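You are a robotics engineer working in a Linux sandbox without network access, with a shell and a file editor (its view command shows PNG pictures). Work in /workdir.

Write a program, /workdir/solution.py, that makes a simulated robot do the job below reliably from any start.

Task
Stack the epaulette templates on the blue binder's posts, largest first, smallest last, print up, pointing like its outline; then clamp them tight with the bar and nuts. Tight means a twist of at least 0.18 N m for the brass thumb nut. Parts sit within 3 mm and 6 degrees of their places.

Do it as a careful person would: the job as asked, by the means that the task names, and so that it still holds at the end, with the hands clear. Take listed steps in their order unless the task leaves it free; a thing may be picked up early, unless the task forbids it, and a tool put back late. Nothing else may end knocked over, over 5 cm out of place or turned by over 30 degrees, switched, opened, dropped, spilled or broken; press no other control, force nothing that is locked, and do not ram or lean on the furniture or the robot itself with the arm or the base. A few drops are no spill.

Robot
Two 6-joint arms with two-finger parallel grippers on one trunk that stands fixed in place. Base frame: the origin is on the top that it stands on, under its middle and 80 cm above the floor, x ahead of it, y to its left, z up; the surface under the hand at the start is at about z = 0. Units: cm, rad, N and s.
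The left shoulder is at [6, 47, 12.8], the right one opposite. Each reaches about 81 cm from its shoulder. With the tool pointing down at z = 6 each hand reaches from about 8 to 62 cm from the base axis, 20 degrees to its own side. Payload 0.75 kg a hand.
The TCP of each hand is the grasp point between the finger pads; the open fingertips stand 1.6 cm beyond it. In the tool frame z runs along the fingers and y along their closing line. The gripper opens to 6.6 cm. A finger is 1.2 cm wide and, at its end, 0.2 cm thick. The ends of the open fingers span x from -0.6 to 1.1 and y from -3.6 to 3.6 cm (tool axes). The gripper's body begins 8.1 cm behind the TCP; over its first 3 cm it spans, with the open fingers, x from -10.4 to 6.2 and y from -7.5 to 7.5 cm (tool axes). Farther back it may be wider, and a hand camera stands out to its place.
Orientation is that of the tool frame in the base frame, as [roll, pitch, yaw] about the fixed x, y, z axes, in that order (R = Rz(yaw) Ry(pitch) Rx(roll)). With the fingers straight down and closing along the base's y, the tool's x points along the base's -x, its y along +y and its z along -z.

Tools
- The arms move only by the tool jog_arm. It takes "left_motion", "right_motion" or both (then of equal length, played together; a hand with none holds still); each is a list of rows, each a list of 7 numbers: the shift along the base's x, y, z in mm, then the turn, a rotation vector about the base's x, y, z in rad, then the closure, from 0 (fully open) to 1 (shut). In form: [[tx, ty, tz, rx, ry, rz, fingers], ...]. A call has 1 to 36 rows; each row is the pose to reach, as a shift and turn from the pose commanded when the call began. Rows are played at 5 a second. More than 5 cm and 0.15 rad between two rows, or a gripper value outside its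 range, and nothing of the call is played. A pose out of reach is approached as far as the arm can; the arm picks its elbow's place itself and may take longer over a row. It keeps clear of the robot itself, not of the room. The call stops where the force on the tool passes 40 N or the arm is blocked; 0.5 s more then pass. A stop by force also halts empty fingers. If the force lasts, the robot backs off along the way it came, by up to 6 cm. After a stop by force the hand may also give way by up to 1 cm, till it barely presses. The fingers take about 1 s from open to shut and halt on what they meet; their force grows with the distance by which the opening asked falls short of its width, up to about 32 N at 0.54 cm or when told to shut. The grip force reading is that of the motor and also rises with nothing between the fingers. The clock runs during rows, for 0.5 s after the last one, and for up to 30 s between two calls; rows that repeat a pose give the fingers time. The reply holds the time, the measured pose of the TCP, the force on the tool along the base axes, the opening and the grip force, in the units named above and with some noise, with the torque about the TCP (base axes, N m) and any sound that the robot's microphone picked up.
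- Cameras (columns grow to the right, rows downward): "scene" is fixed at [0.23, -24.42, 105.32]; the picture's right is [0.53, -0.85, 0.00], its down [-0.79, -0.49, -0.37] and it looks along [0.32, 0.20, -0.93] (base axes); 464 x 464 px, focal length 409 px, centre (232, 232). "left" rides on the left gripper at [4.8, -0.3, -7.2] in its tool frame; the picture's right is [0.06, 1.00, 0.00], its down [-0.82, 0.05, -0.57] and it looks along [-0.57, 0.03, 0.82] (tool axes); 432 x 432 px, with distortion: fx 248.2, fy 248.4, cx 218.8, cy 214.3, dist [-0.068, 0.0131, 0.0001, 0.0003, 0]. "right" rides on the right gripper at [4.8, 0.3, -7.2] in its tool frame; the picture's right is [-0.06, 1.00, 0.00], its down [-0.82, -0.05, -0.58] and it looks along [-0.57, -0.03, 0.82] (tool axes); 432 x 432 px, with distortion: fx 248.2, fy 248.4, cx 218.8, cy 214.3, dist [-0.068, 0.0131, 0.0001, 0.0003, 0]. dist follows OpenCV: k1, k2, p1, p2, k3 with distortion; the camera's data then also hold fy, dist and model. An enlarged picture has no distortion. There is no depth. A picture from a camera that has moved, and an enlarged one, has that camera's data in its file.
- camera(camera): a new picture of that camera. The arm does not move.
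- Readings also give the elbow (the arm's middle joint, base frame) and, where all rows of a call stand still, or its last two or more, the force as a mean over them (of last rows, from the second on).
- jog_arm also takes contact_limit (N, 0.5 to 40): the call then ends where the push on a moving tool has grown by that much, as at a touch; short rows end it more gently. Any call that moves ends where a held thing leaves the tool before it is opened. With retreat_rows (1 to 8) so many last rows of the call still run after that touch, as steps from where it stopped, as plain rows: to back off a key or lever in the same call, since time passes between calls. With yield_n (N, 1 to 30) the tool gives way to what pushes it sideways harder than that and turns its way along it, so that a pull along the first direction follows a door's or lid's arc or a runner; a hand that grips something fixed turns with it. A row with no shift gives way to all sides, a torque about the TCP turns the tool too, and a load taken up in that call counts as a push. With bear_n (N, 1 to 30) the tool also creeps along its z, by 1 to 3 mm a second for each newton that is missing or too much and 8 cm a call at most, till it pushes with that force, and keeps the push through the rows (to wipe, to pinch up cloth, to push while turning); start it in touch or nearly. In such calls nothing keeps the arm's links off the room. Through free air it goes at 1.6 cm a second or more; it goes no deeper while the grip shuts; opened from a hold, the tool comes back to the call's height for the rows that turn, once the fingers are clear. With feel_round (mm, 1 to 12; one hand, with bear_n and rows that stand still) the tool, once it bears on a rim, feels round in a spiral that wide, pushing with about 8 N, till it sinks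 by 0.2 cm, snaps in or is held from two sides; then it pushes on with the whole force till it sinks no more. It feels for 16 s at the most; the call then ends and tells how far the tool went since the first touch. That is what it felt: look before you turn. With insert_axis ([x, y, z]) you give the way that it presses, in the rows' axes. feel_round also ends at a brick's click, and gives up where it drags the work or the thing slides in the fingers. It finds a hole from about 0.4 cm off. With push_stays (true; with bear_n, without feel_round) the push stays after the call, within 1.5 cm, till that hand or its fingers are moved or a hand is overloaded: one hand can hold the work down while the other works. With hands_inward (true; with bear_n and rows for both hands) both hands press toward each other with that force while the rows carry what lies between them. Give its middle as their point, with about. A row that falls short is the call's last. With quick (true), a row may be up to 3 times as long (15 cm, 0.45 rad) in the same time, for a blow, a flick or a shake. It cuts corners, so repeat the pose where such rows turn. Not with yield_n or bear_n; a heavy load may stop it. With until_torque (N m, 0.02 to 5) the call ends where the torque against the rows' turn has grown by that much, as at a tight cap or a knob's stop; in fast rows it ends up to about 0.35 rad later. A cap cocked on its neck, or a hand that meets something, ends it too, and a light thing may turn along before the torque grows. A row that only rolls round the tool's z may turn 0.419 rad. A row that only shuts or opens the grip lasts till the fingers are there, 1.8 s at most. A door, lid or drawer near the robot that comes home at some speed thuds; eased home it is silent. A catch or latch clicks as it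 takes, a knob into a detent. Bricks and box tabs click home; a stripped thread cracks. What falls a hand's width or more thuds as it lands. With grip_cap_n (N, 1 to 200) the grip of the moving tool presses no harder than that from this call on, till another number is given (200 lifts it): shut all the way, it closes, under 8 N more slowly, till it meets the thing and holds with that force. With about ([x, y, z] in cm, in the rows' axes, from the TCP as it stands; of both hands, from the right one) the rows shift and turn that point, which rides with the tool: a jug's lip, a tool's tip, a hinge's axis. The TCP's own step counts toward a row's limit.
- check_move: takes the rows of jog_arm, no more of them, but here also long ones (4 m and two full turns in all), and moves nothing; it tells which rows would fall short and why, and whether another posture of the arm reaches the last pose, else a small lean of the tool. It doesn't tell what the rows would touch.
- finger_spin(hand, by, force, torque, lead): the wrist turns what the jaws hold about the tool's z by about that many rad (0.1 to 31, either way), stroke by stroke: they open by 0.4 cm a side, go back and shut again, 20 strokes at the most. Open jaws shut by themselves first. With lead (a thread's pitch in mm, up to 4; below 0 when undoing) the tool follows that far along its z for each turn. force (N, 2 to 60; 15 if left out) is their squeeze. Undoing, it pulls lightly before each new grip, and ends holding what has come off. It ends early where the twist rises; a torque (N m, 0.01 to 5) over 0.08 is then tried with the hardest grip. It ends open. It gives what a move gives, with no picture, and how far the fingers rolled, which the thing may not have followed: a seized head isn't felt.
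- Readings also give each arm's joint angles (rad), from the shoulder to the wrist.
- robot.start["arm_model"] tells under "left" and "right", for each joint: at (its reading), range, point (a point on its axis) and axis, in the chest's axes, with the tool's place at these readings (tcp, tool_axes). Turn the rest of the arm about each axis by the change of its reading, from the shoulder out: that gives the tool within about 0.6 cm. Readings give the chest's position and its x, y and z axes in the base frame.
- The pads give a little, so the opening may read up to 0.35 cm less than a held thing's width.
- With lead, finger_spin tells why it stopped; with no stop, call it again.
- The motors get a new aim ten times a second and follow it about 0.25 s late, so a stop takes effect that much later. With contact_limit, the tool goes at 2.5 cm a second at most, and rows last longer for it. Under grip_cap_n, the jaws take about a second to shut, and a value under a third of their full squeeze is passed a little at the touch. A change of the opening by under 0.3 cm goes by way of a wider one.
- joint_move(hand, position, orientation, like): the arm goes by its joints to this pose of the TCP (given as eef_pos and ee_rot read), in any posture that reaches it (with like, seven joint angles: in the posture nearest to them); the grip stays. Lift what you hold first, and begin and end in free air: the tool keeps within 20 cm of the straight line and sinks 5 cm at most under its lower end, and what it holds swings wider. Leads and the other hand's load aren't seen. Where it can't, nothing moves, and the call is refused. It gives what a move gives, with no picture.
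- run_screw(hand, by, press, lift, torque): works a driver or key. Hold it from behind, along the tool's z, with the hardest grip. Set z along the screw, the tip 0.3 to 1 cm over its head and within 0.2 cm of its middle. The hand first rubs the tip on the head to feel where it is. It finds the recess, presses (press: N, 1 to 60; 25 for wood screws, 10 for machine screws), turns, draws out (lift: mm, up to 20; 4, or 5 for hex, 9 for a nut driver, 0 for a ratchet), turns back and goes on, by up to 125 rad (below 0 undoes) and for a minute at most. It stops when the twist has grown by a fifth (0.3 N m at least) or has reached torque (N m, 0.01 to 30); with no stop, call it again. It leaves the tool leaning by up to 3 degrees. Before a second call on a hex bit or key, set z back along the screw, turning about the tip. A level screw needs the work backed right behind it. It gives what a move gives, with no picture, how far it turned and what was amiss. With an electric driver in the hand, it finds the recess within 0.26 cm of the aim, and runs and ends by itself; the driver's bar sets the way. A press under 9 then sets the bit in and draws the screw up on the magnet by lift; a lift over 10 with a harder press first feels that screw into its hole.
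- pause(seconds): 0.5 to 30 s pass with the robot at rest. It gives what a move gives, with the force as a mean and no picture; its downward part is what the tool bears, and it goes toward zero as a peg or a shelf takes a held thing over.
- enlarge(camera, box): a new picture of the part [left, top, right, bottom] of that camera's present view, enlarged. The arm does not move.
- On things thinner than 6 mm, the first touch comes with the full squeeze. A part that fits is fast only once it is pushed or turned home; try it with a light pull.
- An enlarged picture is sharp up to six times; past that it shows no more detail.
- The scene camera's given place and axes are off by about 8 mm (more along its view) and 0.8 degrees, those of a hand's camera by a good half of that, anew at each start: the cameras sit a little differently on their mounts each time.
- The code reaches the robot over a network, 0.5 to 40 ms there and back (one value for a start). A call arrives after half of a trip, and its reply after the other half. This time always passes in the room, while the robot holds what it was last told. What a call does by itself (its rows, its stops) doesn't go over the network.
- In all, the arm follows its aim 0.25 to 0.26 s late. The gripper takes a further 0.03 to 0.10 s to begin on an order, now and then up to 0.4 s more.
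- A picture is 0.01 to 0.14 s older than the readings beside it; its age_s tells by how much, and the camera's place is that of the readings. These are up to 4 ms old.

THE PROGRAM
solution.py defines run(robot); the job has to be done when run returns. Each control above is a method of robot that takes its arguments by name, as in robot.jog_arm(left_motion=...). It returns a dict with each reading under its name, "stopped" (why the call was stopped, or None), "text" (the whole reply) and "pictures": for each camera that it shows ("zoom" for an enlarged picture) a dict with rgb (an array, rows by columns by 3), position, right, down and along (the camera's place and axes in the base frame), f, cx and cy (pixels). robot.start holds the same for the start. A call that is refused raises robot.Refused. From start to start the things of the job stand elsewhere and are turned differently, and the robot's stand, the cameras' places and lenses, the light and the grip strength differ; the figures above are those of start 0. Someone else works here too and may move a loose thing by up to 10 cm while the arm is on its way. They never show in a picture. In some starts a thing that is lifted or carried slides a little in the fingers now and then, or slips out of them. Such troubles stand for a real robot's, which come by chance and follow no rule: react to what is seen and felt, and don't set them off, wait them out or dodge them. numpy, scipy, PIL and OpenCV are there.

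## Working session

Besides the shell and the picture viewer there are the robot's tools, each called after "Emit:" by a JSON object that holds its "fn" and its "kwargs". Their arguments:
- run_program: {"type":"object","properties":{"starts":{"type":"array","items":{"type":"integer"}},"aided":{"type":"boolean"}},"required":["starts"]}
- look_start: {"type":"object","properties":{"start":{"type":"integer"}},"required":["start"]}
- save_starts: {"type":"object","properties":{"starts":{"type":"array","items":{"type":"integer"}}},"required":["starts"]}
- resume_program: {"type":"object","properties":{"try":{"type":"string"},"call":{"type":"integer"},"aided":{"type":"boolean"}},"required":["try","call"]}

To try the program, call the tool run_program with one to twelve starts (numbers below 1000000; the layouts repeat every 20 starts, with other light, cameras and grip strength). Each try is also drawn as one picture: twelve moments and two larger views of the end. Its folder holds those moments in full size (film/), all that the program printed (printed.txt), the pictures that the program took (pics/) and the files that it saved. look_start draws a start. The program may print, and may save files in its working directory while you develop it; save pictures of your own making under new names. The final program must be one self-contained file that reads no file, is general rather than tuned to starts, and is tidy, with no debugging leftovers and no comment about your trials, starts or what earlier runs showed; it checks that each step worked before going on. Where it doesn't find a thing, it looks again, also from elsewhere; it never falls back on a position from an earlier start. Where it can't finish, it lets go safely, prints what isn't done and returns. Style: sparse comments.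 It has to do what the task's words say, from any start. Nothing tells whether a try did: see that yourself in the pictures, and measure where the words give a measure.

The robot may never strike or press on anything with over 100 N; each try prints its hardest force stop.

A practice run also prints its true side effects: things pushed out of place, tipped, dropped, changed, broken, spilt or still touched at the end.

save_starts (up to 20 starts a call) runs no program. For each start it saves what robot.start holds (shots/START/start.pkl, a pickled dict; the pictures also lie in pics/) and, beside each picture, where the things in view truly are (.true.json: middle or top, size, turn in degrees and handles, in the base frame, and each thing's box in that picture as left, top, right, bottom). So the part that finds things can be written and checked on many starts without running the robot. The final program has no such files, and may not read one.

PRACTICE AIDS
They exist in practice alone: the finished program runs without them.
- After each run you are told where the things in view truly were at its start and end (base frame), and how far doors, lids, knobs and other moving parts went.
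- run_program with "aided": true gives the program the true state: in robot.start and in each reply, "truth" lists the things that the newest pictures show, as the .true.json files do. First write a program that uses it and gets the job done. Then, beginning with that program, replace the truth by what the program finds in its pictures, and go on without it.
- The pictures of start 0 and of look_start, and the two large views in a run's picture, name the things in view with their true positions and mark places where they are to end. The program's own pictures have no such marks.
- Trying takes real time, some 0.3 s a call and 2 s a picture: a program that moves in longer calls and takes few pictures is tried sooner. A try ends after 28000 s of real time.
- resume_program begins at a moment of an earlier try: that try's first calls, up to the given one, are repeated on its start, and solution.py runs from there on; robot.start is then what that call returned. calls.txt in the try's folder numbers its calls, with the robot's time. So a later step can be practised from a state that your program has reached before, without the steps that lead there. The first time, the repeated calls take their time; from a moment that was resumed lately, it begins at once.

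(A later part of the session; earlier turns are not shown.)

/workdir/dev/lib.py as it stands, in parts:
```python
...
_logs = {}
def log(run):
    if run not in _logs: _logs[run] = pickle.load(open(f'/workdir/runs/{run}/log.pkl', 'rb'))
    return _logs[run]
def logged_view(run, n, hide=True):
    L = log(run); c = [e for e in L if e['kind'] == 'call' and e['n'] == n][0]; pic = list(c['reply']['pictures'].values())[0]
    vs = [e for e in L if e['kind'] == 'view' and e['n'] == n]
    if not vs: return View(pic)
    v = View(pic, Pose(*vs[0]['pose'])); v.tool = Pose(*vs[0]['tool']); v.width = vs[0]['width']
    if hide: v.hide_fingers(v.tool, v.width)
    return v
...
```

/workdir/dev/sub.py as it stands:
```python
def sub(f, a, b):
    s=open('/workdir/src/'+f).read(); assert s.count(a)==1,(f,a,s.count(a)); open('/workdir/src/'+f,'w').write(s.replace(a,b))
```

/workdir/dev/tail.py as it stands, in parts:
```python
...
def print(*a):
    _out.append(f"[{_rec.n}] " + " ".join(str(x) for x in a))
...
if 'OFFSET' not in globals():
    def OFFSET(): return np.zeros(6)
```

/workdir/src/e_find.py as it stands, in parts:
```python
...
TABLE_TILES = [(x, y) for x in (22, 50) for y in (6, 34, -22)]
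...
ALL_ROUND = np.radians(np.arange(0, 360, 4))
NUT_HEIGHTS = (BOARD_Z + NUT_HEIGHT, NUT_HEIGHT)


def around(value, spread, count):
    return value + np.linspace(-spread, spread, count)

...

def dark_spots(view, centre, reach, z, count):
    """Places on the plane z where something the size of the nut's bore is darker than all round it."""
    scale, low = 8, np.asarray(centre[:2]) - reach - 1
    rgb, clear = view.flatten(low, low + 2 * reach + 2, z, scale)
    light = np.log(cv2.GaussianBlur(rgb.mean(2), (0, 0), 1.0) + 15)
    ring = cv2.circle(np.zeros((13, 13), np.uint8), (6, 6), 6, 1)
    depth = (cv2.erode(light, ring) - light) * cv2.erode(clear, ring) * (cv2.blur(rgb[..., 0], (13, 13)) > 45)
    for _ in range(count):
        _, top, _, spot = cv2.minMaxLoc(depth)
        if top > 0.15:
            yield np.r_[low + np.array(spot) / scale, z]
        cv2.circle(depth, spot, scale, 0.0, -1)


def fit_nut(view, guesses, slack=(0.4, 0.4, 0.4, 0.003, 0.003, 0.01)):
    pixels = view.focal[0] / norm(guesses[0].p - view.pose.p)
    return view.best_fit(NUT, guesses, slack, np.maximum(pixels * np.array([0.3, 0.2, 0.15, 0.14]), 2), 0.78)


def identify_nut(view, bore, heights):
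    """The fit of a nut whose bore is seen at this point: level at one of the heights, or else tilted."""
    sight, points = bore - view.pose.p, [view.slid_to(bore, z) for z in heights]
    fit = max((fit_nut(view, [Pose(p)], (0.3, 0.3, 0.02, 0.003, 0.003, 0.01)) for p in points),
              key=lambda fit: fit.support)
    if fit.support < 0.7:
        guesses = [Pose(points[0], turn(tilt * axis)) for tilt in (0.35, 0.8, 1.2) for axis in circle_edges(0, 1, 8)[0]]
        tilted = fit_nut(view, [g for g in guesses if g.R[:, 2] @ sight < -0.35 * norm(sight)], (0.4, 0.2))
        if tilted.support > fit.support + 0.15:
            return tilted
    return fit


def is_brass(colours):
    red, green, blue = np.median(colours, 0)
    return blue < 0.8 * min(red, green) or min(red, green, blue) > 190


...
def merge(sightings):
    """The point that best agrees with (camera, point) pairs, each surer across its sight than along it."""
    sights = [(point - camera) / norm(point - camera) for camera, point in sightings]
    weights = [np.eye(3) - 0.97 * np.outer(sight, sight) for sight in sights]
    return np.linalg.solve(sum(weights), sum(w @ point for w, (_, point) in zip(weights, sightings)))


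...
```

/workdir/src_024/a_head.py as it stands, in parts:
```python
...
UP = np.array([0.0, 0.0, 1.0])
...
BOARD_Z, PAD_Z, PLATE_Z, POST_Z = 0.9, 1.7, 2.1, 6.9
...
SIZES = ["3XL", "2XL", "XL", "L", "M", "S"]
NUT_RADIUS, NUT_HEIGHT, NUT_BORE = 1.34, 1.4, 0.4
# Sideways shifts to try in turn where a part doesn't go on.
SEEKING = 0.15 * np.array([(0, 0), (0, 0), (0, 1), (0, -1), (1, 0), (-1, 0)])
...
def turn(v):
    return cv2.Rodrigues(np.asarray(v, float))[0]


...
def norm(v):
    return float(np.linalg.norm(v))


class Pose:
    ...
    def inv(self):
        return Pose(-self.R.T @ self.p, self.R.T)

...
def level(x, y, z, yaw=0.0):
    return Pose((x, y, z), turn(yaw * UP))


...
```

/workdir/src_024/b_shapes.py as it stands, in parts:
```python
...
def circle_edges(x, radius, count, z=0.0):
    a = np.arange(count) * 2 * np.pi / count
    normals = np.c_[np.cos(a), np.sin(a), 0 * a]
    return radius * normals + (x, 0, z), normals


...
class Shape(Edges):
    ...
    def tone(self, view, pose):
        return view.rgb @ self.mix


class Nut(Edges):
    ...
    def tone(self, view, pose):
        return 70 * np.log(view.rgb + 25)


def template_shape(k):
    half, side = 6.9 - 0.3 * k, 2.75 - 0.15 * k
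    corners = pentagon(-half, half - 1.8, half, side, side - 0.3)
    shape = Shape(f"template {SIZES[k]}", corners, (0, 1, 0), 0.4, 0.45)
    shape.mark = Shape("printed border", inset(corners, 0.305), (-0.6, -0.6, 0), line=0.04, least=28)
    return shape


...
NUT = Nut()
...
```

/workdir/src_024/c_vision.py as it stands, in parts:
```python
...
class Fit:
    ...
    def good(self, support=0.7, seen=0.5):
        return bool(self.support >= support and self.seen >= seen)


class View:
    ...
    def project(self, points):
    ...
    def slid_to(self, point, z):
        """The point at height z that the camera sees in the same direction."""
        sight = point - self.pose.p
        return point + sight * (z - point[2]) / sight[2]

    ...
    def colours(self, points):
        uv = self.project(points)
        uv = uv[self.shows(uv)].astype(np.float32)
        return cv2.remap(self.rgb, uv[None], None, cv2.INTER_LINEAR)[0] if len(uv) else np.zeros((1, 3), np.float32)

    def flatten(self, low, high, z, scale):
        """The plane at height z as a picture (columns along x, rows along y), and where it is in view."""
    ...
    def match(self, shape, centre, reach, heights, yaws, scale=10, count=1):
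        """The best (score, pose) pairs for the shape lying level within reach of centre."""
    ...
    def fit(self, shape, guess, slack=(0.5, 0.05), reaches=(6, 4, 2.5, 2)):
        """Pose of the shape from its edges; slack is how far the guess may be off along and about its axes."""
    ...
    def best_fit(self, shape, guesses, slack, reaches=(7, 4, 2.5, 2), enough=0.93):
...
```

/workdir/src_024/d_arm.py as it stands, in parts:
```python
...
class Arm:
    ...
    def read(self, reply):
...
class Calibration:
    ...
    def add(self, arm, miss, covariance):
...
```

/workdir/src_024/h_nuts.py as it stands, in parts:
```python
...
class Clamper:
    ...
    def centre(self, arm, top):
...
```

```bash
cd /workdir && grep -H "  near " runs/018_*/out.txt runs/019_*/out.txt runs/022_*/out.txt runs/024_*/out.txt | awk '{print $3, $1}' | sort -n | head -60 | sed 's/runs.//; s/.out.txt//' | tr '\n' ';'; echo; grep -h "  near " runs/018_*/out.txt runs/019_*/out.txt runs/022_*/out.txt runs/024_*/out.txt | wc -l;  grep -H "  nut [01]" runs/018_*/out.txt runs/019_*/out.txt runs/022_*/out.txt runs/024_*/out.txt | awk '{print $3, $1, $NF}' | sort -n | head -30 | sed 's/runs.//; s/.out.txt//' | tr '\n' ';'
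```

```text
0.14 022_start52:[272];0.16 022_start54:[317];0.17 018_start10:[320];0.20 022_start55:[301];0.28 024_start59:[636];0.41 024_start45:[568];0.44 024_start45:[611];0.47 024_start45:[597];0.48 024_start45:[583];0.50 018_start5:[320];0.50 024_start78:[612];0.50 024_start78:[691];0.52 024_start45:[625];0.52 024_start61:[757];0.52 024_start61:[772];0.52 024_start61:[815];0.53 024_start61:[786];0.53 024_start61:[800];0.53 024_start78:[627];0.55 024_start59:[732];0.55 024_start78:[665];0.56 019_start33:[421];0.56 024_start59:[678];0.56 024_start59:[760];0.56 024_start62:[662];0.58 019_start39:[300];0.59 019_start24:[390];0.59 024_start59:[705];0.59 024_start78:[642];0.62 019_start39:[323];0.69 019_start23:[298];0.77 019_start26:[267];0.78 022_start58:[307];0.78 024_start66:[580];0.80 022_start44:[288];0.81 018_start18:[331];0.81 024_start64:[584];0.83 022_start52:[325];0.83 024_start59:[586];0.84 019_start24:[414];0.84 019_start36:[359];0.84 022_start58:[350];0.86 018_start11:[279];0.86 024_start63:[943];0.88 024_start64:[609];0.88 024_start78:[526];0.89 018_start18:[355];0.89 022_start49:[289];0.91 022_start48:[328];0.91 024_start45:[543];0.91 024_start59:[611];0.91 024_start69:[716];0.91 024_start72:[707];0.92 018_start5:[296];0.92 019_start23:[324];0.92 022_start41:[321];0.94 018_start11:[304];0.94 018_start7:[321];0.94 019_start37:[276];0.94 024_start60:[588];
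124
0.62 024_start45:[563] 45;0.62 024_start72:[730] 0;0.66 024_start45:[578] 51;0.66 024_start45:[621] 52;0.67 024_start45:[593] 52;0.69 022_start44:[312] 0;0.70 022_start58:[302] 0;0.73 018_start5:[316] 0;0.73 018_start5:[330] 0;0.73 024_start59:[581] 0;0.75 019_start39:[318] 0;0.75 024_start72:[754] 0;0.77 024_start78:[546] 0;0.78 018_start10:[330] 0;0.78 018_start7:[317] 0;0.78 024_start45:[607] 52;0.78 024_start78:[521] 0;0.78 024_start78:[582] 42;0.81 022_start58:[346] 42;0.81 024_start78:[624] 0;0.81 024_start78:[639] 0;0.83 018_start14:[273] 0;0.83 019_start35:[370] 0;0.83 024_start78:[688] 0;0.84 022_start52:[320] 0;0.84 024_start59:[606] 0;0.84 024_start63:[986] 46;0.84 024_start78:[609] 0;0.84 024_start78:[662] 0;0.86 018_start11:[273] 0;
```

```bash
cd /workdir && python3 - <<'E'
exec(open('dev/sub.py').read())
sub('a_head.py','''NUT_RADIUS, NUT_HEIGHT, NUT_BORE = 1.34, 1.4, 0.4
''','''# The nut is a knurled disc on top of a hub.
NUT_RADIUS, NUT_HEIGHT, NUT_BORE, DISC_HEIGHT, HUB_RADIUS = 1.34, 1.4, 0.4, 0.94, 0.89
NUT_MIDDLE = -NUT_HEIGHT / 2 * UP
''')
sub('b_shapes.py','''def template_shape(k):''','''class NutBody(Nut):
    """All the edges that a view shows of a nut in that pose."""
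    RINGS = [circle_edges(0, *ring) for ring in ((NUT_RADIUS, 36, 0), (NUT_BORE, 16, 0), (NUT_RADIUS, 36, -DISC_HEIGHT),
                                                 (HUB_RADIUS, 24, -NUT_HEIGHT), (NUT_BORE, 16, -NUT_HEIGHT))]
    FLANK = [(NUT_RADIUS, z) for z in (-0.2, -0.4, -0.6, -0.8)] + [(HUB_RADIUS, z) for z in (-1.1, -1.25)]

    def __init__(self, view, pose):
        eye = pose.inv()(view.pose.p)
        edges = [np.c_[points, normals, np.cross(UP, normals)] for points, normals in self.RINGS]
        if norm(eye[:2]) > 0.3 * norm(eye):
            side = np.cross(UP, eye) / norm(eye[:2])
            edges.append([np.r_[r * out + z * UP, out, UP] for r, z in self.FLANK for out in (side, -side)])
        edges = np.concatenate(edges)
        x, y, z = (edges[:, :3] + np.arange(0.05, 3, 0.1)[:, None, None] * (eye - edges[:, :3]) / norm(eye)).T
        radius = np.where(z > -DISC_HEIGHT, NUT_RADIUS, HUB_RADIUS) - 0.03
        hidden = np.any((z < -0.005) & (z > 0.005 - NUT_HEIGHT) & (np.hypot(x, y) < radius), 1)
        self.points, self.normals, self.tangents = np.hsplit(edges[~hidden], 3)


def nut_underside(pose):
    return min(pose(points)[:, 2].min() for points, _ in NutBody.RINGS)


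def template_shape(k):''')
f='e_find.py'
sub(f,'''NUT_HEIGHTS = (BOARD_Z + NUT_HEIGHT, NUT_HEIGHT)
''','''NUT_HEIGHTS = (BOARD_Z + NUT_HEIGHT, NUT_HEIGHT)
NUT_ATTITUDES = [level(0, 0, 0, yaw) @ Pose(R=turn((0, tilt, 0))) @ Pose(-NUT_MIDDLE)
                 for tilt, count in zip(np.linspace(0, np.pi, 9), (1, 8, 12, 18, 30, 18, 12, 8, 1))
                 for yaw in np.arange(count) * 2 * np.pi / count]
''')
sub(f,'''def dark_spots(view, centre, reach, z, count):''','''def peaks(field, low, z, scale, count, least, apart):
    """The places of the highest values in a flattened picture."""
    for _ in range(count):
        _, top, _, spot = cv2.minMaxLoc(field)
        if top > least:
            yield np.r_[low + np.array(spot) / scale, z]
        cv2.circle(field, spot, apart * scale, 0.0, -1)


def dark_spots(view, centre, reach, z, count):''')
sub(f,'''    for _ in range(count):
        _, top, _, spot = cv2.minMaxLoc(depth)
        if top > 0.15:
            yield np.r_[low + np.array(spot) / scale, z]
        cv2.circle(depth, spot, scale, 0.0, -1)


def fit_nut(view, guesses, slack=(0.4, 0.4, 0.4, 0.003, 0.003, 0.01)):
    pixels = view.focal[0] / norm(guesses[0].p - view.pose.p)
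    return view.best_fit(NUT, guesses, slack, np.maximum(pixels * np.array([0.3, 0.2, 0.15, 0.14]), 2), 0.78)
''','''    return peaks(depth, low, z, scale, count, 0.15, 1)


def knurled_spots(view, centre, reach, z, count):
    """Places on the plane z where something yellowish the size of the nut is rougher than all round it."""
    scale, low = 12, np.asarray(centre[:2]) - reach - 1
    rgb, clear = view.flatten(low, low + 2 * reach + 2, z, scale)
    light = np.log(rgb.mean(2) + 15)
    grain = np.abs(light - cv2.GaussianBlur(light, (0, 0), 0.3 * scale)) * (rgb[..., 2] < 0.8 * rgb[..., 1])
    grain = cv2.GaussianBlur(grain, (0, 0), 0.5 * scale)
    ring = cv2.circle(np.zeros((55, 55), np.float32), (27, 27), 27, 1)
    return peaks((grain - cv2.filter2D(grain, -1, ring / ring.sum())) * clear, low, z, scale, count, 0.04, 2)


def fit_nut(view, guesses, slack=(0.4, 0.4, 0.4, 0.003, 0.003, 0.01), shape=NUT):
    pixels = view.focal[0] / norm(guesses[0].p - view.pose.p)
    return view.best_fit(shape, guesses, slack, np.maximum(pixels * np.array([0.3, 0.2, 0.15, 0.14]), 2), 0.78)


def fit_nut_body(view, pose, shift, tilt):
    return fit_nut(view, [pose], (shift, shift, shift, tilt, tilt, 0.01), NutBody(view, pose))


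def guess_nut_poses(view, point, heights, reach):
    """Poses of a nut whose middle is seen near the point, those that follow the picture's edges best first."""
    blur = max(0.06 * view.focal[0] / norm(point - view.pose.p), 0.7)
    light = cv2.GaussianBlur(NUT.tone(view, None), (0, 0), blur)
    slope = blur * (cv2.Sobel(light, -1, 1, 0) + 1j * cv2.Sobel(light, -1, 0, 1))
    # Squaring doubles the angles, so that an edge counts whichever of its sides is the lighter.
    field = view.clear * (slope ** 2).mean(2) / ((np.abs(slope) ** 2).mean(2) + 25 ** 2)
    shifts = np.array(list(product(*2 * [np.arange(-reach, reach, 0.1)], [0])))
    hits = []
    for attitude in NUT_ATTITUDES:
        body = NutBody(view, Pose(point) @ attitude)
        for middle in [view.slid_to(point, z) for z in heights]:
            points = attitude(body.points) + middle
            uv = view.project(points)
            along = (view.project(points + 0.01 * body.tangents @ attitude.R.T) - uv) @ (1, 1j)
            moves = view.project(middle + shifts) - view.project(middle)
            u, v = np.clip(np.round(uv + moves[:, None]).astype(int), 0, np.subtract(field.T.shape, 1)).T
            scores = -(np.exp(-2j * np.angle(along)) @ field[v, u]).real / len(uv)
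            hits.append((scores.max(), Pose(middle + shifts[scores.argmax()]) @ attitude))
    return [pose for _, pose in sorted(hits, key=lambda hit: -hit[0])]


def fit_any_nut(views, point, heights=np.arange(0.7, 6.2, 0.9), reach=1.5):
    """The pose of a nut near the point, however it lies, that all the views agree on; or None."""
    best, found = 0.0, None
    for view in views:
        guesses, tried = guess_nut_poses(view, point, heights, reach), Counter()
        for pose in guesses[:40]:
            tried[round(pose.tilt, 1)] += 1
            if tried[round(pose.tilt, 1)] > 2 or sum(tried.values()) > 40:
                continue
            pose = fit_nut_body(view, pose, 0.4, 0.15).pose
            poses = [fit_nut_body(other, pose, 0.4, 0.15).pose for other in views]
            R = Rotation.from_matrix([each.R for each in poses]).mean().as_matrix()
            middle = merge([(other.pose.p, each(NUT_MIDDLE)) for other, each in zip(views, poses)])
            pose = Pose(middle, R) @ Pose(-NUT_MIDDLE)
            supports = [fit.support * (fit.seen > 0.6) for fit in (fit_nut_body(other, pose, 0.03, 0.02) for other in views)]
            brass = all(is_brass(other.colours(pose(0.7 * NUT.face - 0.4 * UP))) for other in views)
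            print("     any", round(np.degrees(pose.tilt)), middle, np.array(supports), brass) if VERBOSE else 0  #DBG
            if brass and min(supports) > 0.5 and np.mean(supports) > max(best, 0.6):
                best, found = np.mean(supports), pose
    print("  any nut", round(best, 2), found and (found(NUT_MIDDLE), round(np.degrees(found.tilt))))  #DBG
    return found
''')
E
sed -i 's/^def OFFSET(): return np.zeros(6)/def OFFSET(): return np.zeros(6)\nVERBOSE=False/' dev/lib.py; echo "VERBOSE = False" >> dev/tail.py
cat > /tmp/any.py <<'E'
exec(open('/workdir/dev/lib.py').read())
import re,os
def pairs(run):
    far=None
    for l in open(f'/workdir/runs/{run}/out.txt'):
        m=re.match(r'\[(\d+)\]   nut (\S+) \S+ \[(.*?)\] (\d+)',l)
        if m: far=(int(m[1]),np.array(m[3].split(),float),int(m[4]))
        m=re.match(r'\[(\d+)\]   near (\S+)',l)
        if m: yield far,int(m[1]),float(m[2])
if __name__=='__main__':
  for pat in sys.argv[1:]:
    for d in sorted(glob.glob('/workdir/runs/'+pat)):
        run=os.path.basename(d)
        for (n0,p,tilt),n,sup in pairs(run):
            if sup<.9 or tilt:
                t=time.time(); print(run,n,'far',p,tilt,'near',sup,end=' '); fit_any_nut([logged_view(run,n0),logged_view(run,n)],p+NUT_MIDDLE)
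        _logs.clear()
E
(python3 /tmp/any.py '024*' > /tmp/o1 &  python3 /tmp/any.py '018*' '019*' '022*' > /tmp/o2; wait); cat /tmp/o1 /tmp/o2
```

```text
024_start45 568 far [31.08  7.43  2.7 ] 45 near 0.41   any nut 0.88 (array([31.66,  7.35,  3.46]), 57)
024_start45 583 far [31.02  7.4   2.31] 51 near 0.48   any nut 0.91 (array([31.66,  7.33,  3.45]), 57)
024_start45 597 far [31.04  7.42  2.43] 52 near 0.47   any nut 0.85 (array([31.66,  7.36,  3.4 ]), 56)
024_start45 611 far [31.07  7.41  2.77] 52 near 0.44   any nut 0.9 (array([31.67,  7.32,  3.46]), 57)
024_start45 625 far [31.06  7.46  2.33] 52 near 0.52   any nut 0.88 (array([31.66,  7.34,  3.45]), 57)
024_start59 586 far [21.65 -0.63  2.3 ] 0 near 0.83   any nut 0.79 (array([21.64, -0.68,  1.5 ]), 2)
024_start59 636 far [50.07 22.76  1.39] 0 near 0.28   any nut 0.0 None
024_start59 678 far [50.01 10.15  1.4 ] 0 near 0.56   any nut 0.87 (array([49.97, 10.13,  0.19]), 5)
024_start59 705 far [50.   10.14  1.4 ] 0 near 0.59   any nut 0.89 (array([49.98, 10.1 ,  0.16]), 6)
024_start59 732 far [50.   10.14  1.4 ] 0 near 0.55   any nut 0.88 (array([49.98, 10.19,  0.24]), 5)
024_start59 760 far [50.   10.16  1.4 ] 0 near 0.56   any nut 0.88 (array([50.01, 10.18,  0.26]), 1)
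024_start61 757 far [27.87  3.86  2.29] 0 near 0.52   any nut 0.87 (array([27.89,  3.93,  1.33]), 4)
024_start61 772 far [27.84  3.86  2.3 ] 0 near 0.52   any nut 0.9 (array([27.83,  3.88,  1.22]), 1)
024_start61 786 far [27.87  3.82  2.3 ] 0 near 0.53   any nut 0.89 (array([27.87,  3.87,  1.23]), 1)
024_start61 800 far [27.89  3.84  2.3 ] 0 near 0.53   any nut 0.89 (array([27.85,  3.88,  1.18]), 1)
024_start61 815 far [27.85  3.84  2.3 ] 0 near 0.52   any nut 0.91 (array([27.84,  3.85,  1.19]), 3)
024_start62 662 far [48.54 31.09  1.4 ] 0 near 0.56   any nut 0.0 None
024_start63 943 far [16.02 23.36  2.3 ] 0 near 0.86   any nut 0.96 (array([16.03, 23.33,  1.66]), 3)
024_start63 991 far [39.83 20.8   2.16] 46 near 0.97   any nut 0.84 (array([39.38, 20.78,  1.  ]), 45)
024_start64 584 far [15.3  -6.17  2.29] 0 near 0.81   any nut 0.95 (array([15.25, -6.14,  1.28]), 4)
024_start64 609 far [21.49 -0.57  2.3 ] 0 near 0.88   any nut 0.95 (array([21.38, -0.52,  1.45]), 5)
024_start66 580 far [41.37 16.53  2.29] 0 near 0.78   any nut 0.92 (array([41.36, 16.52,  1.5 ]), 3)
024_start69 789 far [40.05  3.69  2.16] 35 near 0.98   any nut 0.94 (array([39.68,  3.69,  0.89]), 34)
024_start78 526 far [25.28 -1.36  1.4 ] 0 near 0.88   any nut 0.91 (array([25.26, -1.28,  1.44]), 3)
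024_start78 586 far [44.37 16.23  2.2 ] 42 near 1.0   any nut 0.86 (array([43.94, 16.27,  1.22]), 47)
024_start78 612 far [39.69  8.32  2.29] 0 near 0.5   any nut 0.82 (array([39.72,  8.31,  1.32]), 3)
024_start78 627 far [39.69  8.32  2.29] 0 near 0.53   any nut 0.83 (array([39.72,  8.28,  1.36]), 5)
024_start78 642 far [39.67  8.33  2.29] 0 near 0.59   any nut 0.81 (array([39.69,  8.28,  1.34]), 7)
024_start78 665 far [39.7   8.3   2.29] 0 near 0.55   any nut 0.84 (array([39.72,  8.3 ,  1.31]), 3)
024_start78 691 far [39.71  8.32  2.29] 0 near 0.5   any nut 0.81 (array([39.71,  8.31,  1.35]), 4)
018_start10 320 far [22.44 25.04  2.3 ] 0 near 0.17   any nut 0.0 None
018_start11 279 far [22.76 -1.26  2.3 ] 0 near 0.86   any nut 0.94 (array([22.75, -1.3 ,  1.46]), 3)
018_start18 331 far [25.44 -1.27  2.3 ] 0 near 0.81   any nut 0.93 (array([25.43, -1.34,  1.39]), 5)
018_start18 355 far [44.49 16.18  2.16] 41 near 0.89   any nut 0.9 (array([44.08, 16.24,  1.17]), 45)
018_start5 320 far [37.73 22.28  1.4 ] 0 near 0.5   any nut 0.94 (array([37.67, 22.29,  1.48]), 4)
019_start23 298 far [16.11 24.03  2.29] 0 near 0.69   any nut 0.91 (array([16.17, 24.04,  1.55]), 5)
019_start24 390 far [15.45 -6.17  2.29] 0 near 0.59   any nut 0.86 (array([15.47, -6.13,  1.42]), 6)
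019_start24 414 far [36.65  2.41  2.3 ] 0 near 0.84   any nut 0.91 (array([36.63,  2.37,  1.61]), 4)
019_start26 267 far [41.65 16.54  2.3 ] 0 near 0.77   any nut 0.88 (array([41.66, 16.66,  1.33]), 6)
019_start33 421 far [20.41  6.76  2.29] 0 near 0.56   any nut 0.96 (array([20.4 ,  6.74,  1.49]), 1)
019_start36 359 far [45.75 32.33  1.4 ] 0 near 0.84   any nut 0.95 (array([45.72, 32.36,  0.73]), 4)
019_start39 300 far [49.99 22.53  1.39] 0 near 0.58   any nut 0.0 None
019_start39 323 far [21.45 -0.79  1.4 ] 0 near 0.62   any nut 0.9 (array([21.44, -0.83,  1.43]), 7)
022_start44 288 far [15.58 -6.12  2.29] 0 near 0.8   any nut 0.94 (array([15.61, -6.13,  1.52]), 3)
022_start49 289 far [21.32  3.19  2.29] 0 near 0.89   any nut 0.99 (array([21.35,  3.18,  1.5 ]), 2)
022_start52 272 far [26.1   8.47  2.29] 0 near 0.14   any nut 0.0 None
022_start52 325 far [21.14 -8.89  2.29] 0 near 0.83   any nut 0.92 (array([21.11, -8.9 ,  1.51]), 2)
022_start54 317 far [26.3   3.05  2.29] 0 near 0.16   any nut 0.0 None
022_start55 301 far [21.56 22.61  2.29] 0 near 0.2   any nut 0.0 None
022_start58 307 far [25.22 -1.37  2.3 ] 0 near 0.78   any nut 0.8 (array([25.06, -1.31,  1.53]), 6)
022_start58 350 far [44.18 16.22  2.17] 42 near 0.84   any nut 0.8 (array([43.73, 16.26,  1.05]), 46)
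```

```bash
cd /workdir && cat > /tmp/any2.py <<'E'
exec(open('/tmp/any.py').read().split("if __name__")[0]); VERBOSE=True
for run,n0,n,p in (('024_start59',675,678,(50,10.15,.7)),('024_start61',753,757,(27.87,3.86,1.6)),('024_start78',609,612,(39.69,8.32,1.6))):
    print(run); fit_any_nut([logged_view(run,n0),logged_view(run,n)],np.array(p))
E
python3 /tmp/any2.py
```

```text
024_start59
     any 5 [49.98 10.13  0.18] [1.  0.7] True
     any 2 [49.98 10.19  0.26] [1.   0.71] True
     any 3 [50.02 10.16  0.29] [1.   0.72] True
     any 5 [49.97 10.13  0.19] [1.   0.73] True
     any 179 [49.99 10.17  0.63] [0.68 0.87] True
     any 179 [49.99 10.17  0.63] [0.68 0.87] True
     any 20 [50.06 10.16  0.32] [0.62 0.54] True
     any 36 [50.1  10.21  0.23] [0.61 0.59] True
     any 177 [50.   10.19  0.66] [0.68 0.88] True
     any 177 [50.01 10.19  0.69] [0.7  0.91] True
     any 179 [49.99 10.18  0.63] [0.68 0.87] True
     any 5 [49.96 10.13  0.17] [1.   0.73] True
     any 12 [49.91 10.16  0.35] [0.86 0.61] True
     any 9 [49.99 10.2   0.23] [1.   0.64] True
     any 178 [49.99 10.17  0.63] [0.74 0.88] True
     any 179 [49.99 10.17  0.65] [0.73 0.86] True
     any 15 [49.91 10.1   0.43] [0.75 0.46] True
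     any 179 [49.99 10.18  0.63] [0.68 0.87] True
     any 144 [50.12 10.14  0.53] [0.45 0.43] True
     any 61 [49.79 10.    0.24] [0.41 0.62] False
     any 14 [49.94 10.09  0.39] [0.83 0.51] True
     any 61 [49.84  9.95  0.17] [0.39 0.54] False
     any 121 [50.19 10.33  0.83] [0.36 0.55] False
     any 6 [49.95 10.13  0.74] [0.78 0.62] True
     any 137 [50.1  10.22  0.47] [0.39 0.46] True
  any nut 0.87 (array([49.97, 10.13,  0.19]), 5)
024_start61
     any 1 [27.85  3.88  1.22] [1.  0.7] True
     any 1 [27.86  3.88  1.23] [1.   0.72] True
     any 5 [27.92  3.9   1.34] [1.   0.72] True
     any 4 [27.89  3.93  1.33] [1.   0.73] True
     any 178 [27.86  3.89  1.71] [0.68 0.9 ] True
     any 178 [27.86  3.89  1.71] [0.66 0.91] True
     any 20 [27.89  3.96  1.34] [0.54 0.58] True
     any 32 [27.79  3.96  1.52] [0.53 0.49] True
     any 13 [27.76  3.88  1.43] [0.75 0.66] True
     any 3 [27.85  3.86  1.25] [1.   0.69] True
     any 2 [27.86  3.87  1.23] [1.   0.72] True
     any 178 [27.86  3.89  1.7 ] [0.68 0.88] True
     any 2 [27.88  3.89  1.27] [1.   0.72] True
     any 179 [27.86  3.89  1.72] [0.66 0.93] True
     any 27 [27.65  3.77  1.5 ] [0.58 0.36] True
     any 178 [27.86  3.89  1.7 ] [0.68 0.85] True
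     any 177 [27.85  3.89  1.71] [0.68 0.85] True
     any 45 [26.94  3.85  0.28] [0.23 0.5 ] True
     any 64 [27.6   3.76  1.35] [0.36 0.55] False
     any 65 [27.63  3.71  1.34] [0.37 0.58] False
     any 140 [27.83  3.87  1.81] [0.3  0.38] True
  any nut 0.87 (array([27.89,  3.93,  1.33]), 4)
024_start78
     any 3 [39.72  8.31  1.32] [0.92 0.72] True
     any 3 [39.73  8.32  1.33] [0.88 0.73] True
     any 10 [39.64  8.32  1.43] [0.9  0.57] True
     any 7 [39.73  8.33  1.44] [0.91 0.64] True
     any 176 [39.71  8.33  1.74] [0.64 0.73] True
     any 176 [39.71  8.33  1.74] [0.63 0.74] True
     any 28 [39.78  8.38  1.36] [0.57 0.6 ] False
     any 33 [39.66  8.43  1.51] [0.56 0.51] False
     any 8 [39.32  8.27  0.65] [0.33 0.63] True
     any 14 [39.63  8.26  1.53] [0.7  0.65] True
     any 15 [39.61  8.36  1.53] [0.62 0.63] True
     any 4 [39.67  8.32  1.27] [0.92 0.67] True
     any 176 [39.71  8.33  1.73] [0.63 0.74] True
     any 54 [38.8   8.33  0.9 ] [0.23 0.45] True
     any 176 [39.71  8.33  1.73] [0.64 0.73] True
     any 43 [39.1   7.89  0.83] [0.3  0.43] True
     any 65 [39.41  8.33  1.33] [0.32 0.62] False
     any 176 [39.7   8.33  1.71] [0.66 0.79] True
     any 62 [39.47  8.16  1.29] [0.38 0.56] False
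     any 139 [39.84  8.32  1.89] [0.42 0.36] False
     any 176 [39.71  8.33  1.73] [0.64 0.75] True
     any 151 [39.78  8.36  1.82] [0.46 0.44] True
  any nut 0.82 (array([39.72,  8.31,  1.32]), 3)
```

```bash
cd /workdir && python3 - <<'E'
exec(open('dev/sub.py').read())
sub('b_shapes.py','''    RINGS = [circle_edges(0, *ring) for ring in ((NUT_RADIUS, 36, 0), (NUT_BORE, 16, 0), (NUT_RADIUS, 36, -DISC_HEIGHT),
                                                 (HUB_RADIUS, 24, -NUT_HEIGHT), (NUT_BORE, 16, -NUT_HEIGHT))]
''','''    RINGS = [circle_edges(0, NUT_RADIUS, 36), circle_edges(0, NUT_RADIUS, 36, -DISC_HEIGHT),
             circle_edges(0, NUT_BORE, 28), circle_edges(0, NUT_BORE, 28, -NUT_HEIGHT),
             circle_edges(0, HUB_RADIUS, 20, -NUT_HEIGHT)]
''')
sub('b_shapes.py','''        if norm(eye[:2]) > 0.3 * norm(eye):
            side = np.cross(UP, eye) / norm(eye[:2])
            edges.append([np.r_[r * out + z * UP, out, UP] for r, z in self.FLANK for out in (side, -side)])
''','''        if norm(eye[:2]) > 0.3 * norm(eye):
            side = np.cross(UP, eye) / norm(eye[:2])
            edges.append([np.r_[r * out + z * UP, out, UP] for r, z in self.FLANK for out in (side, -side)])
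        else:
            edges.pop()  # Face on, the hub does not stand out from the disc.
''')
E
(python3 /tmp/any.py '024*' > /tmp/o1 &  python3 /tmp/any.py '018*' '019*' '022*' > /tmp/o2; wait); cat /tmp/o1 /tmp/o2 | cut -c5- | sed 's/array//; s/any nut//'; python3 /tmp/any2.py | sort -k7 | grep -v False | tail -40 | cut -c1-70
```

```text
start45 568 far [31.08  7.43  2.7 ] 45 near 0.41    0.88 (([31.67,  7.37,  3.38]), 56)
start45 583 far [31.02  7.4   2.31] 51 near 0.48    0.91 (([31.66,  7.33,  3.45]), 57)
start45 597 far [31.04  7.42  2.43] 52 near 0.47    0.88 (([31.65,  7.34,  3.43]), 57)
start45 611 far [31.07  7.41  2.77] 52 near 0.44    0.9 (([31.67,  7.32,  3.46]), 57)
start45 625 far [31.06  7.46  2.33] 52 near 0.52    0.89 (([31.66,  7.33,  3.45]), 57)
start59 586 far [21.65 -0.63  2.3 ] 0 near 0.83    0.81 (([21.64, -0.67,  1.52]), 3)
start59 636 far [50.07 22.76  1.39] 0 near 0.28    0.0 None
start59 678 far [50.01 10.15  1.4 ] 0 near 0.56    0.96 (([50.  , 10.18,  0.67]), 179)
start59 705 far [50.   10.14  1.4 ] 0 near 0.59    0.98 (([50.  , 10.17,  0.69]), 178)
start59 732 far [50.   10.14  1.4 ] 0 near 0.55    0.94 (([50.01, 10.16,  0.62]), 180)
start59 760 far [50.   10.16  1.4 ] 0 near 0.56    0.98 (([50.  , 10.15,  0.67]), 179)
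start61 757 far [27.87  3.86  2.29] 0 near 0.52    0.86 (([27.85,  3.89,  1.71]), 178)
start61 772 far [27.84  3.86  2.3 ] 0 near 0.52    0.86 (([27.85,  3.89,  1.72]), 177)
start61 786 far [27.87  3.82  2.3 ] 0 near 0.53    0.88 (([27.85,  3.87,  1.66]), 178)
start61 800 far [27.89  3.84  2.3 ] 0 near 0.53    0.87 (([27.86,  3.88,  1.69]), 178)
start61 815 far [27.85  3.84  2.3 ] 0 near 0.52    0.87 (([27.85,  3.87,  1.68]), 178)
start62 662 far [48.54 31.09  1.4 ] 0 near 0.56    0.0 None
start63 943 far [16.02 23.36  2.3 ] 0 near 0.86    0.96 (([16.03, 23.35,  1.66]), 1)
start63 991 far [39.83 20.8   2.16] 46 near 0.97    0.88 (([39.38, 20.82,  1.05]), 47)
start64 584 far [15.3  -6.17  2.29] 0 near 0.81    0.96 (([15.25, -6.14,  1.28]), 4)
start64 609 far [21.49 -0.57  2.3 ] 0 near 0.88    0.98 (([21.4 , -0.57,  1.45]), 6)
start66 580 far [41.37 16.53  2.29] 0 near 0.78    0.9 (([41.36, 16.52,  1.5 ]), 3)
start69 789 far [40.05  3.69  2.16] 35 near 0.98    0.9 (([39.68,  3.67,  0.89]), 35)
start78 526 far [25.28 -1.36  1.4 ] 0 near 0.88    0.87 (([25.25, -1.29,  1.44]), 4)
start78 586 far [44.37 16.23  2.2 ] 42 near 1.0    0.84 (([43.94, 16.25,  1.11]), 40)
start78 612 far [39.69  8.32  2.29] 0 near 0.5    0.78 (([39.71,  8.33,  1.72]), 176)
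start78 627 far [39.69  8.32  2.29] 0 near 0.53    0.79 (([39.71,  8.33,  1.76]), 176)
start78 642 far [39.67  8.33  2.29] 0 near 0.59    0.79 (([39.71,  8.33,  1.71]), 177)
start78 665 far [39.7   8.3   2.29] 0 near 0.55    0.81 (([39.63,  8.31,  1.49]), 5)
start78 691 far [39.71  8.32  2.29] 0 near 0.5    0.77 (([39.72,  8.33,  1.74]), 176)
start10 320 far [22.44 25.04  2.3 ] 0 near 0.17    0.0 None
start11 279 far [22.76 -1.26  2.3 ] 0 near 0.86    0.93 (([22.76, -1.3 ,  1.46]), 3)
start18 331 far [25.44 -1.27  2.3 ] 0 near 0.81    0.96 (([25.42, -1.35,  1.4 ]), 5)
start18 355 far [44.49 16.18  2.16] 41 near 0.89    0.91 (([44.08, 16.23,  1.17]), 45)
start5 320 far [37.73 22.28  1.4 ] 0 near 0.5    0.91 (([37.69, 22.24,  1.42]), 2)
start23 298 far [16.11 24.03  2.29] 0 near 0.69    0.94 (([16.2 , 24.05,  1.5 ]), 7)
start24 390 far [15.45 -6.17  2.29] 0 near 0.59    0.9 (([15.4 , -6.04,  1.51]), 5)
start24 414 far [36.65  2.41  2.3 ] 0 near 0.84    0.92 (([36.63,  2.37,  1.6 ]), 4)
start26 267 far [41.65 16.54  2.3 ] 0 near 0.77    0.9 (([41.71, 16.69,  1.34]), 8)
start33 421 far [20.41  6.76  2.29] 0 near 0.56    0.95 (([20.4 ,  6.73,  1.49]), 1)
start36 359 far [45.75 32.33  1.4 ] 0 near 0.84    0.89 (([45.67, 32.33,  0.82]), 3)
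start39 300 far [49.99 22.53  1.39] 0 near 0.58    0.0 None
start39 323 far [21.45 -0.79  1.4 ] 0 near 0.62    0.89 (([21.44, -0.83,  1.43]), 6)
start44 288 far [15.58 -6.12  2.29] 0 near 0.8    0.94 (([15.6 , -6.1 ,  1.54]), 6)
start49 289 far [21.32  3.19  2.29] 0 near 0.89    0.97 (([21.33,  3.18,  1.55]), 2)
start52 272 far [26.1   8.47  2.29] 0 near 0.14    0.0 None
start52 325 far [21.14 -8.89  2.29] 0 near 0.83    0.91 (([21.11, -8.9 ,  1.51]), 2)
start54 317 far [26.3   3.05  2.29] 0 near 0.16    0.0 None
start55 301 far [21.56 22.61  2.29] 0 near 0.2    0.0 None
start58 307 far [25.22 -1.37  2.3 ] 0 near 0.78    0.78 (([25.06, -1.31,  1.53]), 6)
start58 350 far [44.18 16.22  2.17] 42 near 0.84    0.82 (([43.73, 16.25,  1.05]), 46)
     any 178 [27.86  3.89  1.72] [0.8  0.91] True
     any 176 [27.88  3.9   1.75] [0.8  0.92] True
     any 178 [27.85  3.89  1.71] [0.8  0.92] True
     any 33 [38.85  7.91  0.18] [0.15 0.28] True
     any 38 [38.65  8.22  0.15] [0.28 0.3 ] True
     any 60 [38.61  8.01  0.88] [0.28 0.4 ] True
     any 148 [39.48  8.21  0.97] [0.55 0.42] True
     any 46 [26.94  3.83  0.38] [0.22 0.43] True
     any 143 [50.13 10.14  0.54] [0.43 0.44] True
     any 37 [49.66 10.    0.91] [0.47 0.46] True
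     any 173 [39.29  8.15  0.81] [0.29 0.49] True
     any 56 [27.06  3.29  0.87] [0.14 0.52] True
     any 5 [39.71  8.3   1.39] [0.85 0.54] True
     any 5 [39.71  8.3   1.39] [0.85 0.55] True
     any 7 [39.74  8.33  1.44] [0.87 0.56] True
     any 2 [39.64  8.32  1.31] [0.85 0.57] True
     any 5 [39.63  8.33  1.53] [0.91 0.6 ] True
     any 10 [39.63  8.34  1.67] [0.78 0.61] True
     any 14 [39.63  8.26  1.53] [0.69 0.63] True
     any 12 [50.02 10.24  0.35] [0.89 0.64] True
     any 10 [27.77  3.87  1.54] [0.76 0.67] True
     any 6 [49.95 10.13  0.72] [0.89 0.67] True
     any 6 [49.95 10.13  0.73] [0.87 0.67] True
     any 169 [49.98 10.15  0.64] [0.67 0.68] True
     any 174 [39.7   8.33  1.71] [0.82 0.7 ] True
     any 5 [39.31  8.25  0.61] [0.35 0.71] True
     any 177 [39.73  8.33  1.77] [0.79 0.72] True
     any 176 [39.71  8.33  1.73] [0.81 0.74] True
     any 176 [39.71  8.33  1.72] [0.81 0.76] True
     any 177 [27.87  3.89  1.72] [0.83 0.89] True
     any 178 [27.85  3.89  1.71] [0.81 0.91] True
  any nut 0.78 (array([39.71,  8.33,  1.72]), 176)
     any 7 [27.56  3.74  0.6 ] [0.18 0.62] True
     any 36 [49.81  9.87  1.  ] [0.49 0.44] True
     any 175 [27.93  3.96  0.9 ] [0.58 0.35] True
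     any 9 [27.79  3.86  1.7 ] [0.74 0.61] True
     any 178 [27.86  3.89  1.7 ] [0.81 0.91] True
     any 174 [39.7   8.32  1.7 ] [0.82 0.69] True
     any 177 [27.85  3.89  1.7 ] [0.82 0.91] True
  any nut 0.86 (array([27.85,  3.89,  1.7 ]), 177)
```

```bash
cd /workdir && python3 - <<'E'
exec(open('dev/sub.py').read())
f='e_find.py'
s=open('src/'+f).read()
a=s.index('def fit_any_nut'); b=s.index('def identify_nut')
s=s[:a]+'''def fit_nut_jointly(views, guess):
    """Its support is nil unless each of the views shows a brass nut there."""
    poses = [fit_nut_body(view, guess, 0.4, 0.15).pose for view in views]
    middle = merge([(view.pose.p, pose(NUT_MIDDLE)) for view, pose in zip(views, poses)])
    pose = Pose(middle, Rotation.from_matrix([pose.R for pose in poses]).mean().as_matrix()) @ Pose(-NUT_MIDDLE)
    fits = [fit_nut_body(view, pose, 0.03, 0.02) for view in views]
    shown = all(fit.good(0.5, 0.6) and is_brass(view.colours(pose(0.7 * NUT.face - 0.4 * UP)))
                for view, fit in zip(views, fits))
    print("     any", round(np.degrees(pose.tilt)), middle, np.array([fit.support for fit in fits]), shown) if VERBOSE else 0  #DBG
    return Fit(pose, None, shown * np.mean([fit.support for fit in fits]), 1.0)


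def fit_any_nut(views, point, heights=np.arange(0.7, 6.2, 0.9), reach=1.5):
    """The best fit of a nut whose middle is seen near the point, however it lies."""
    fits = []
    for view in views:
        tried = Counter()
        for pose in guess_nut_poses(view, point, heights, reach)[:40]:
            tried[round(pose.tilt, 1)] += 1
            if tried[round(pose.tilt, 1)] <= 2:
                fits.append(fit_nut_jointly(views, fit_nut_body(view, pose, 0.4, 0.15).pose))
    return max(fits, key=lambda fit: fit.support)


'''+s[b:]
open('src/'+f,'w').write(s)
E
cat > /tmp/thor.py <<'E'
exec(open('/workdir/dev/lib.py').read())
import os
for r in sys.argv[1:]:
    run='024_start'+r; d='/workdir/runs/'+run; out=open(d+'/out.txt').read(); n0=int([l for l in out.split('\n') if 'put on the' in l and '==' in l][-1][1:].split(']')[0]); seen=set()
    for e in log(run)[::-1]:
        if e['kind']=='call' and e['n']>n0 and e['name']=='enlarge' and e['args']['box'][2]-e['args']['box'][0]>120:
            v=logged_view(run,e['n']); T=e['reply']['truth']; T=T['things'] if isinstance(T,dict) else T
            c=v.pose.p; ray=v.pose.R@np.r_[(np.array(v.rgb.shape[1::-1])/2-v.centre)/v.focal,1]; mid=c+ray*(1.5-c[2])/ray[2]
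            centre=min(TABLE_TILES,key=lambda t:norm(t-mid[:2]))
            if centre in seen: continue
            seen.add(centre); t0=time.time(); res=[]
            for p in knurled_spots(v,centre,15,1.8,8):
                f=fit_any_nut([v],p,[1.8],1.0); m=f.pose(NUT_MIDDLE)
                near=[t for t in T if 'nut' in t['name'] and norm(v.slid_to(np.array(t['centre']),m[2])-m)<4.5]
                if f.support>.55 or near: res.append(f"{f.support:.2f}/{np.degrees(f.pose.tilt):.0f}"+(f"(TRUE {near[0]['tilt']} z{near[0]['centre'][2]})" if near else f'@{m[0]:.0f},{m[1]:.0f}'))
            print(r,e['n'],centre,f'{time.time()-t0:.0f}s',*res)
    _logs.clear()
E
(python3 /tmp/thor.py 60 45 59 63 > /tmp/o1 &  python3 /tmp/thor.py 62 61 78 72 > /tmp/o2; wait); cat /tmp/o1 /tmp/o2
```

```text
60 696 (50, -22) 12s 0.82/119@46,-30 0.74/60@45,-34 0.69/116@52,-31 0.70/122@64,-38 0.60/96@35,-10
60 695 (50, 34) 13s 0.93/90(TRUE 90 z1.4) 0.61/120@49,40 0.67/114@37,44 0.63/69@35,40 0.67/57@41,49 0.73/52@52,49 0.55/44(TRUE 0 z6.7) 0.66/59@39,48
60 694 (50, 6) 14s 0.90/91(TRUE 90 z1.4) 0.60/89@35,-4 0.90/153(TRUE 0 z6.7) 0.54/88(TRUE 0 z6.7) 0.68/92@36,-4
60 693 (22, -22) 14s 0.65/98@35,-10 0.61/94@27,-11 0.59/103@16,-9 0.67/98@19,-10 0.62/103@16,-16 0.59/103@16,-9 0.59/104@16,-14
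60 692 (22, 34) 15s 0.83/69(TRUE 0 z6.7) 0.81/108@26,19 0.87/70@26,19 0.64/114@19,44 0.67/114@35,44 0.69/114@30,44 0.58/65@15,38 0.71/124@38,48
60 691 (22, 6) 13s 0.71/69@30,12 0.78/69(TRUE 0 z6.7) 0.84/69(TRUE 0 z6.7) 0.81/71@25,7 0.81/70@26,19 0.69/69@30,10 0.81/94@27,5 0.86/153(TRUE 0 z6.7)
45 629 (22, 6) 13s 0.82/174(TRUE 0 z1.6) 0.63/97@26,10 0.91/55(TRUE 54 z3.4) 0.77/91@33,16 0.89/91@38,16 0.83/91@35,16 0.82/92@35,14
45 619 (50, 6) 12s 1.00/173(TRUE 0 z1.6) 0.69/76@41,-10 0.82/91@38,16 0.67/76@34,-10 0.89/91@35,16 0.74/62@37,12 0.91/91@37,16 0.67/88@38,8
45 616 (22, -22) 13s 0.64/71@33,-14 0.64/76@33,-10 0.69/76@25,-10 0.66/73@24,-26 0.59/73@24,-29 0.59/114@33,-25 0.60/114@29,-25
45 615 (22, 34) 12s 1.00/173(TRUE 0 z1.6) 0.68/86@32,28 0.65/86@24,28 0.74/80@32,33 0.64/80@25,33 0.64/73@22,36
59 741 (50, -22) 13s 0.66/98@41,-13 0.79/116@52,-32 0.61/112@58,-34 0.58/98@57,-33 0.70/87@50,-36 0.59/69@42,-26 0.59/69@42,-31 0.67/102@42,-24
59 740 (50, 34) 14s 0.62/118@54,37 0.62/106@43,51 0.57/36@38,17 0.66/112@40,41 0.66/112@35,41 0.66/112@42,41 0.67/79@45,45 0.68/55@57,46
59 739 (50, 6) 15s 0.88/159(TRUE 180 z0.7) 0.84/105@34,8 0.65/110(TRUE 0 z6.7) 0.91/73(TRUE 0 z6.7) 0.83/32(TRUE 0 z6.7) 0.64/88@40,-8
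59 738 (22, -22) 18s 0.62/96@25,-14 0.71/90@33,-8 0.74/97@33,-13 0.70/96@25,-7 0.65/100@22,-25 0.62/102@25,-24 0.59/102@38,-24
59 737 (22, 34) 17s 0.69/112@35,41 0.72/73@33,30 0.74/74@31,17 0.66/114@22,40 0.65/112@23,41 0.69/112@29,41 0.73/112@25,36 0.66/112@36,41
59 736 (22, 6) 17s 0.81/74@31,4 0.91/73(TRUE 0 z6.7) 0.83/107@34,8 0.79/74@31,16 0.68/95@33,-7 0.78/95@25,-7 0.79/74@31,16 0.84/107@34,8
63 1024 (22, 6) 17s 0.56/103@21,15 0.63/85@34,5 0.69/94@28,6 0.98/11(TRUE 0 z6.7) 0.65/93@36,8 0.64/76@35,22
63 982 (50, 6) 18s 0.88/47(TRUE 47 z1.2) 0.69/91(TRUE 47 z1.2) 0.63/88@36,-10 0.74/91@36,-4 0.72/94@36,8 0.67/93(TRUE 47 z1.2)
63 981 (22, -22) 17s 0.66/88@21,-10 0.64/88@28,-10 0.66/88@36,-10 0.65/83@18,-21 0.69/83@18,-38 0.60/83@18,-25 0.61/83@18,-32 0.59/100@22,-20
63 980 (22, 34) 16s 0.62/95@18,33 0.70/113@21,43 0.75/112@28,34 0.68/78@18,35
62 753 (22, 6) 12s 0.59/73@22,11 0.69/109@33,4 0.69/79@35,1 0.77/79@29,1 0.56/105@21,8 0.78/157(TRUE 0 z6.7) 0.73/70@35,19 0.64/112(TRUE 0 z6.7)
62 751 (50, 6) 13s 0.69/79@35,1 0.65/70@35,19 0.75/95@37,-7 0.78/107(TRUE 0 z6.7) 0.78/78@37,4
62 749 (22, -22) 14s 0.65/94@20,-25 0.60/69@19,-30 0.71/90@21,-13 0.59/69@19,-28 0.59/94@21,-25 0.83/92@37,-13 0.59/69@19,-34 0.59/69@19,-37
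62 748 (22, 34) 12s 0.65/57@39,51 0.81/85(TRUE 90 z2.3) 0.69/120@31,42 0.69/68@18,40 0.60/60@31,40 0.59/60@22,40
61 809 (50, -22) 15s 0.57/97@40,-19 0.74/90@40,-14 0.73/99@40,-30 0.69/68@62,-21 0.59/71@61,-19 0.59/99@38,-30 0.61/68@62,-21
61 808 (50, 34) 15s 0.61/118@54,31 0.60/57@57,39 0.56/77@44,45 0.65/117@35,35 0.81/115@40,31
61 807 (50, 6) 12s 0.92/22(TRUE 0 z0.7) 0.80/95@34,-4 0.79/95@36,-4 0.63/71@34,-1 0.72/74@38,12 0.62/69@60,15
61 806 (22, -22) 14s 0.63/93@24,-20 0.64/90@24,-12 0.65/93@32,-13 0.62/88@21,-31 0.69/93@32,-20 0.59/99@24,-30 0.63/99@27,-30
61 805 (22, 34) 13s 0.69/117@35,35 0.68/68@32,24 0.77/115@32,31 0.70/117@35,35 0.64/117@24,35 0.67/68@24,24 0.64/66@24,31
61 804 (22, 6) 13s 0.92/10(TRUE 180 z1.6) 0.62/102(TRUE 180 z1.6) 0.78/95@32,-4 0.82/93@31,-2
78 674 (50, -22) 12s 0.70/103@51,-33 0.56/81@41,-27 0.60/100@57,-34 0.69/72@62,-18 0.63/99@41,-26
78 673 (50, 34) 14s 0.62/71@52,34 0.62/108@41,39 0.58/114@56,45 0.57/90@46,46 0.64/106@42,47 0.72/74@40,34 0.61/110@40,38
78 672 (50, 6) 14s 0.90/9(TRUE 180 z1.6) 0.77/99@38,17 0.60/53@65,14 0.56/47@63,11 0.72/89@40,-10 0.87/7(TRUE 0 z6.7)
78 671 (22, -22) 18s 0.61/89@24,-16 0.65/89@25,-10 0.64/89@32,-10 0.62/89@22,-27 0.63/87@31,-16
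78 670 (22, 34) 17s 0.62/110@23,38 0.65/81@32,29 0.69/110@22,38 0.70/75@32,35 0.63/105@24,28 0.61/111@27,38 0.62/108@35,39
78 669 (22, 6) 18s 0.60/92@11,8 0.67/86@25,10 0.60/91@24,-10 0.69/91@32,-10 0.70/88@32,-1 0.65/24@7,23 0.80/92@38,0
72 752 (50, -22) 17s 0.59/78@40,-25 0.59/79@40,-18 0.59/114@61,-23 0.60/61@41,-37 0.66/46@61,-25 0.59/52@63,-12 0.61/61@41,-36 0.71/108@35,-7
72 751 (50, 34) 16s 0.73/97@42,39 0.68/75@40,24 0.72/53@56,34 0.62/89@45,34 0.60/49@47,37
72 750 (50, 6) 16s 0.89/66@33,-3 0.83/46(TRUE 0 z6.7) 0.90/66@33,-4 0.88/115(TRUE 0 z6.7) 0.56/98(TRUE 0 z6.7) 0.69/70(TRUE 0 z6.7) 0.80/86@35,7 0.71/81@40,19
72 749 (22, -22) 15s 0.62/98@29,-22 0.65/113@30,-26 0.66/68@26,-23 0.95/0(TRUE 0 z1.6) 0.82/66@31,-7 0.70/82@24,-19 0.70/82@24,-19
72 748 (22, 6) 12s 0.93/65@33,-2 0.73/68(TRUE 0 z6.7) 0.78/92(TRUE 0 z6.7) 0.92/114@33,-2 0.67/81@32,19 0.93/114@31,5 0.82/87@37,7
```

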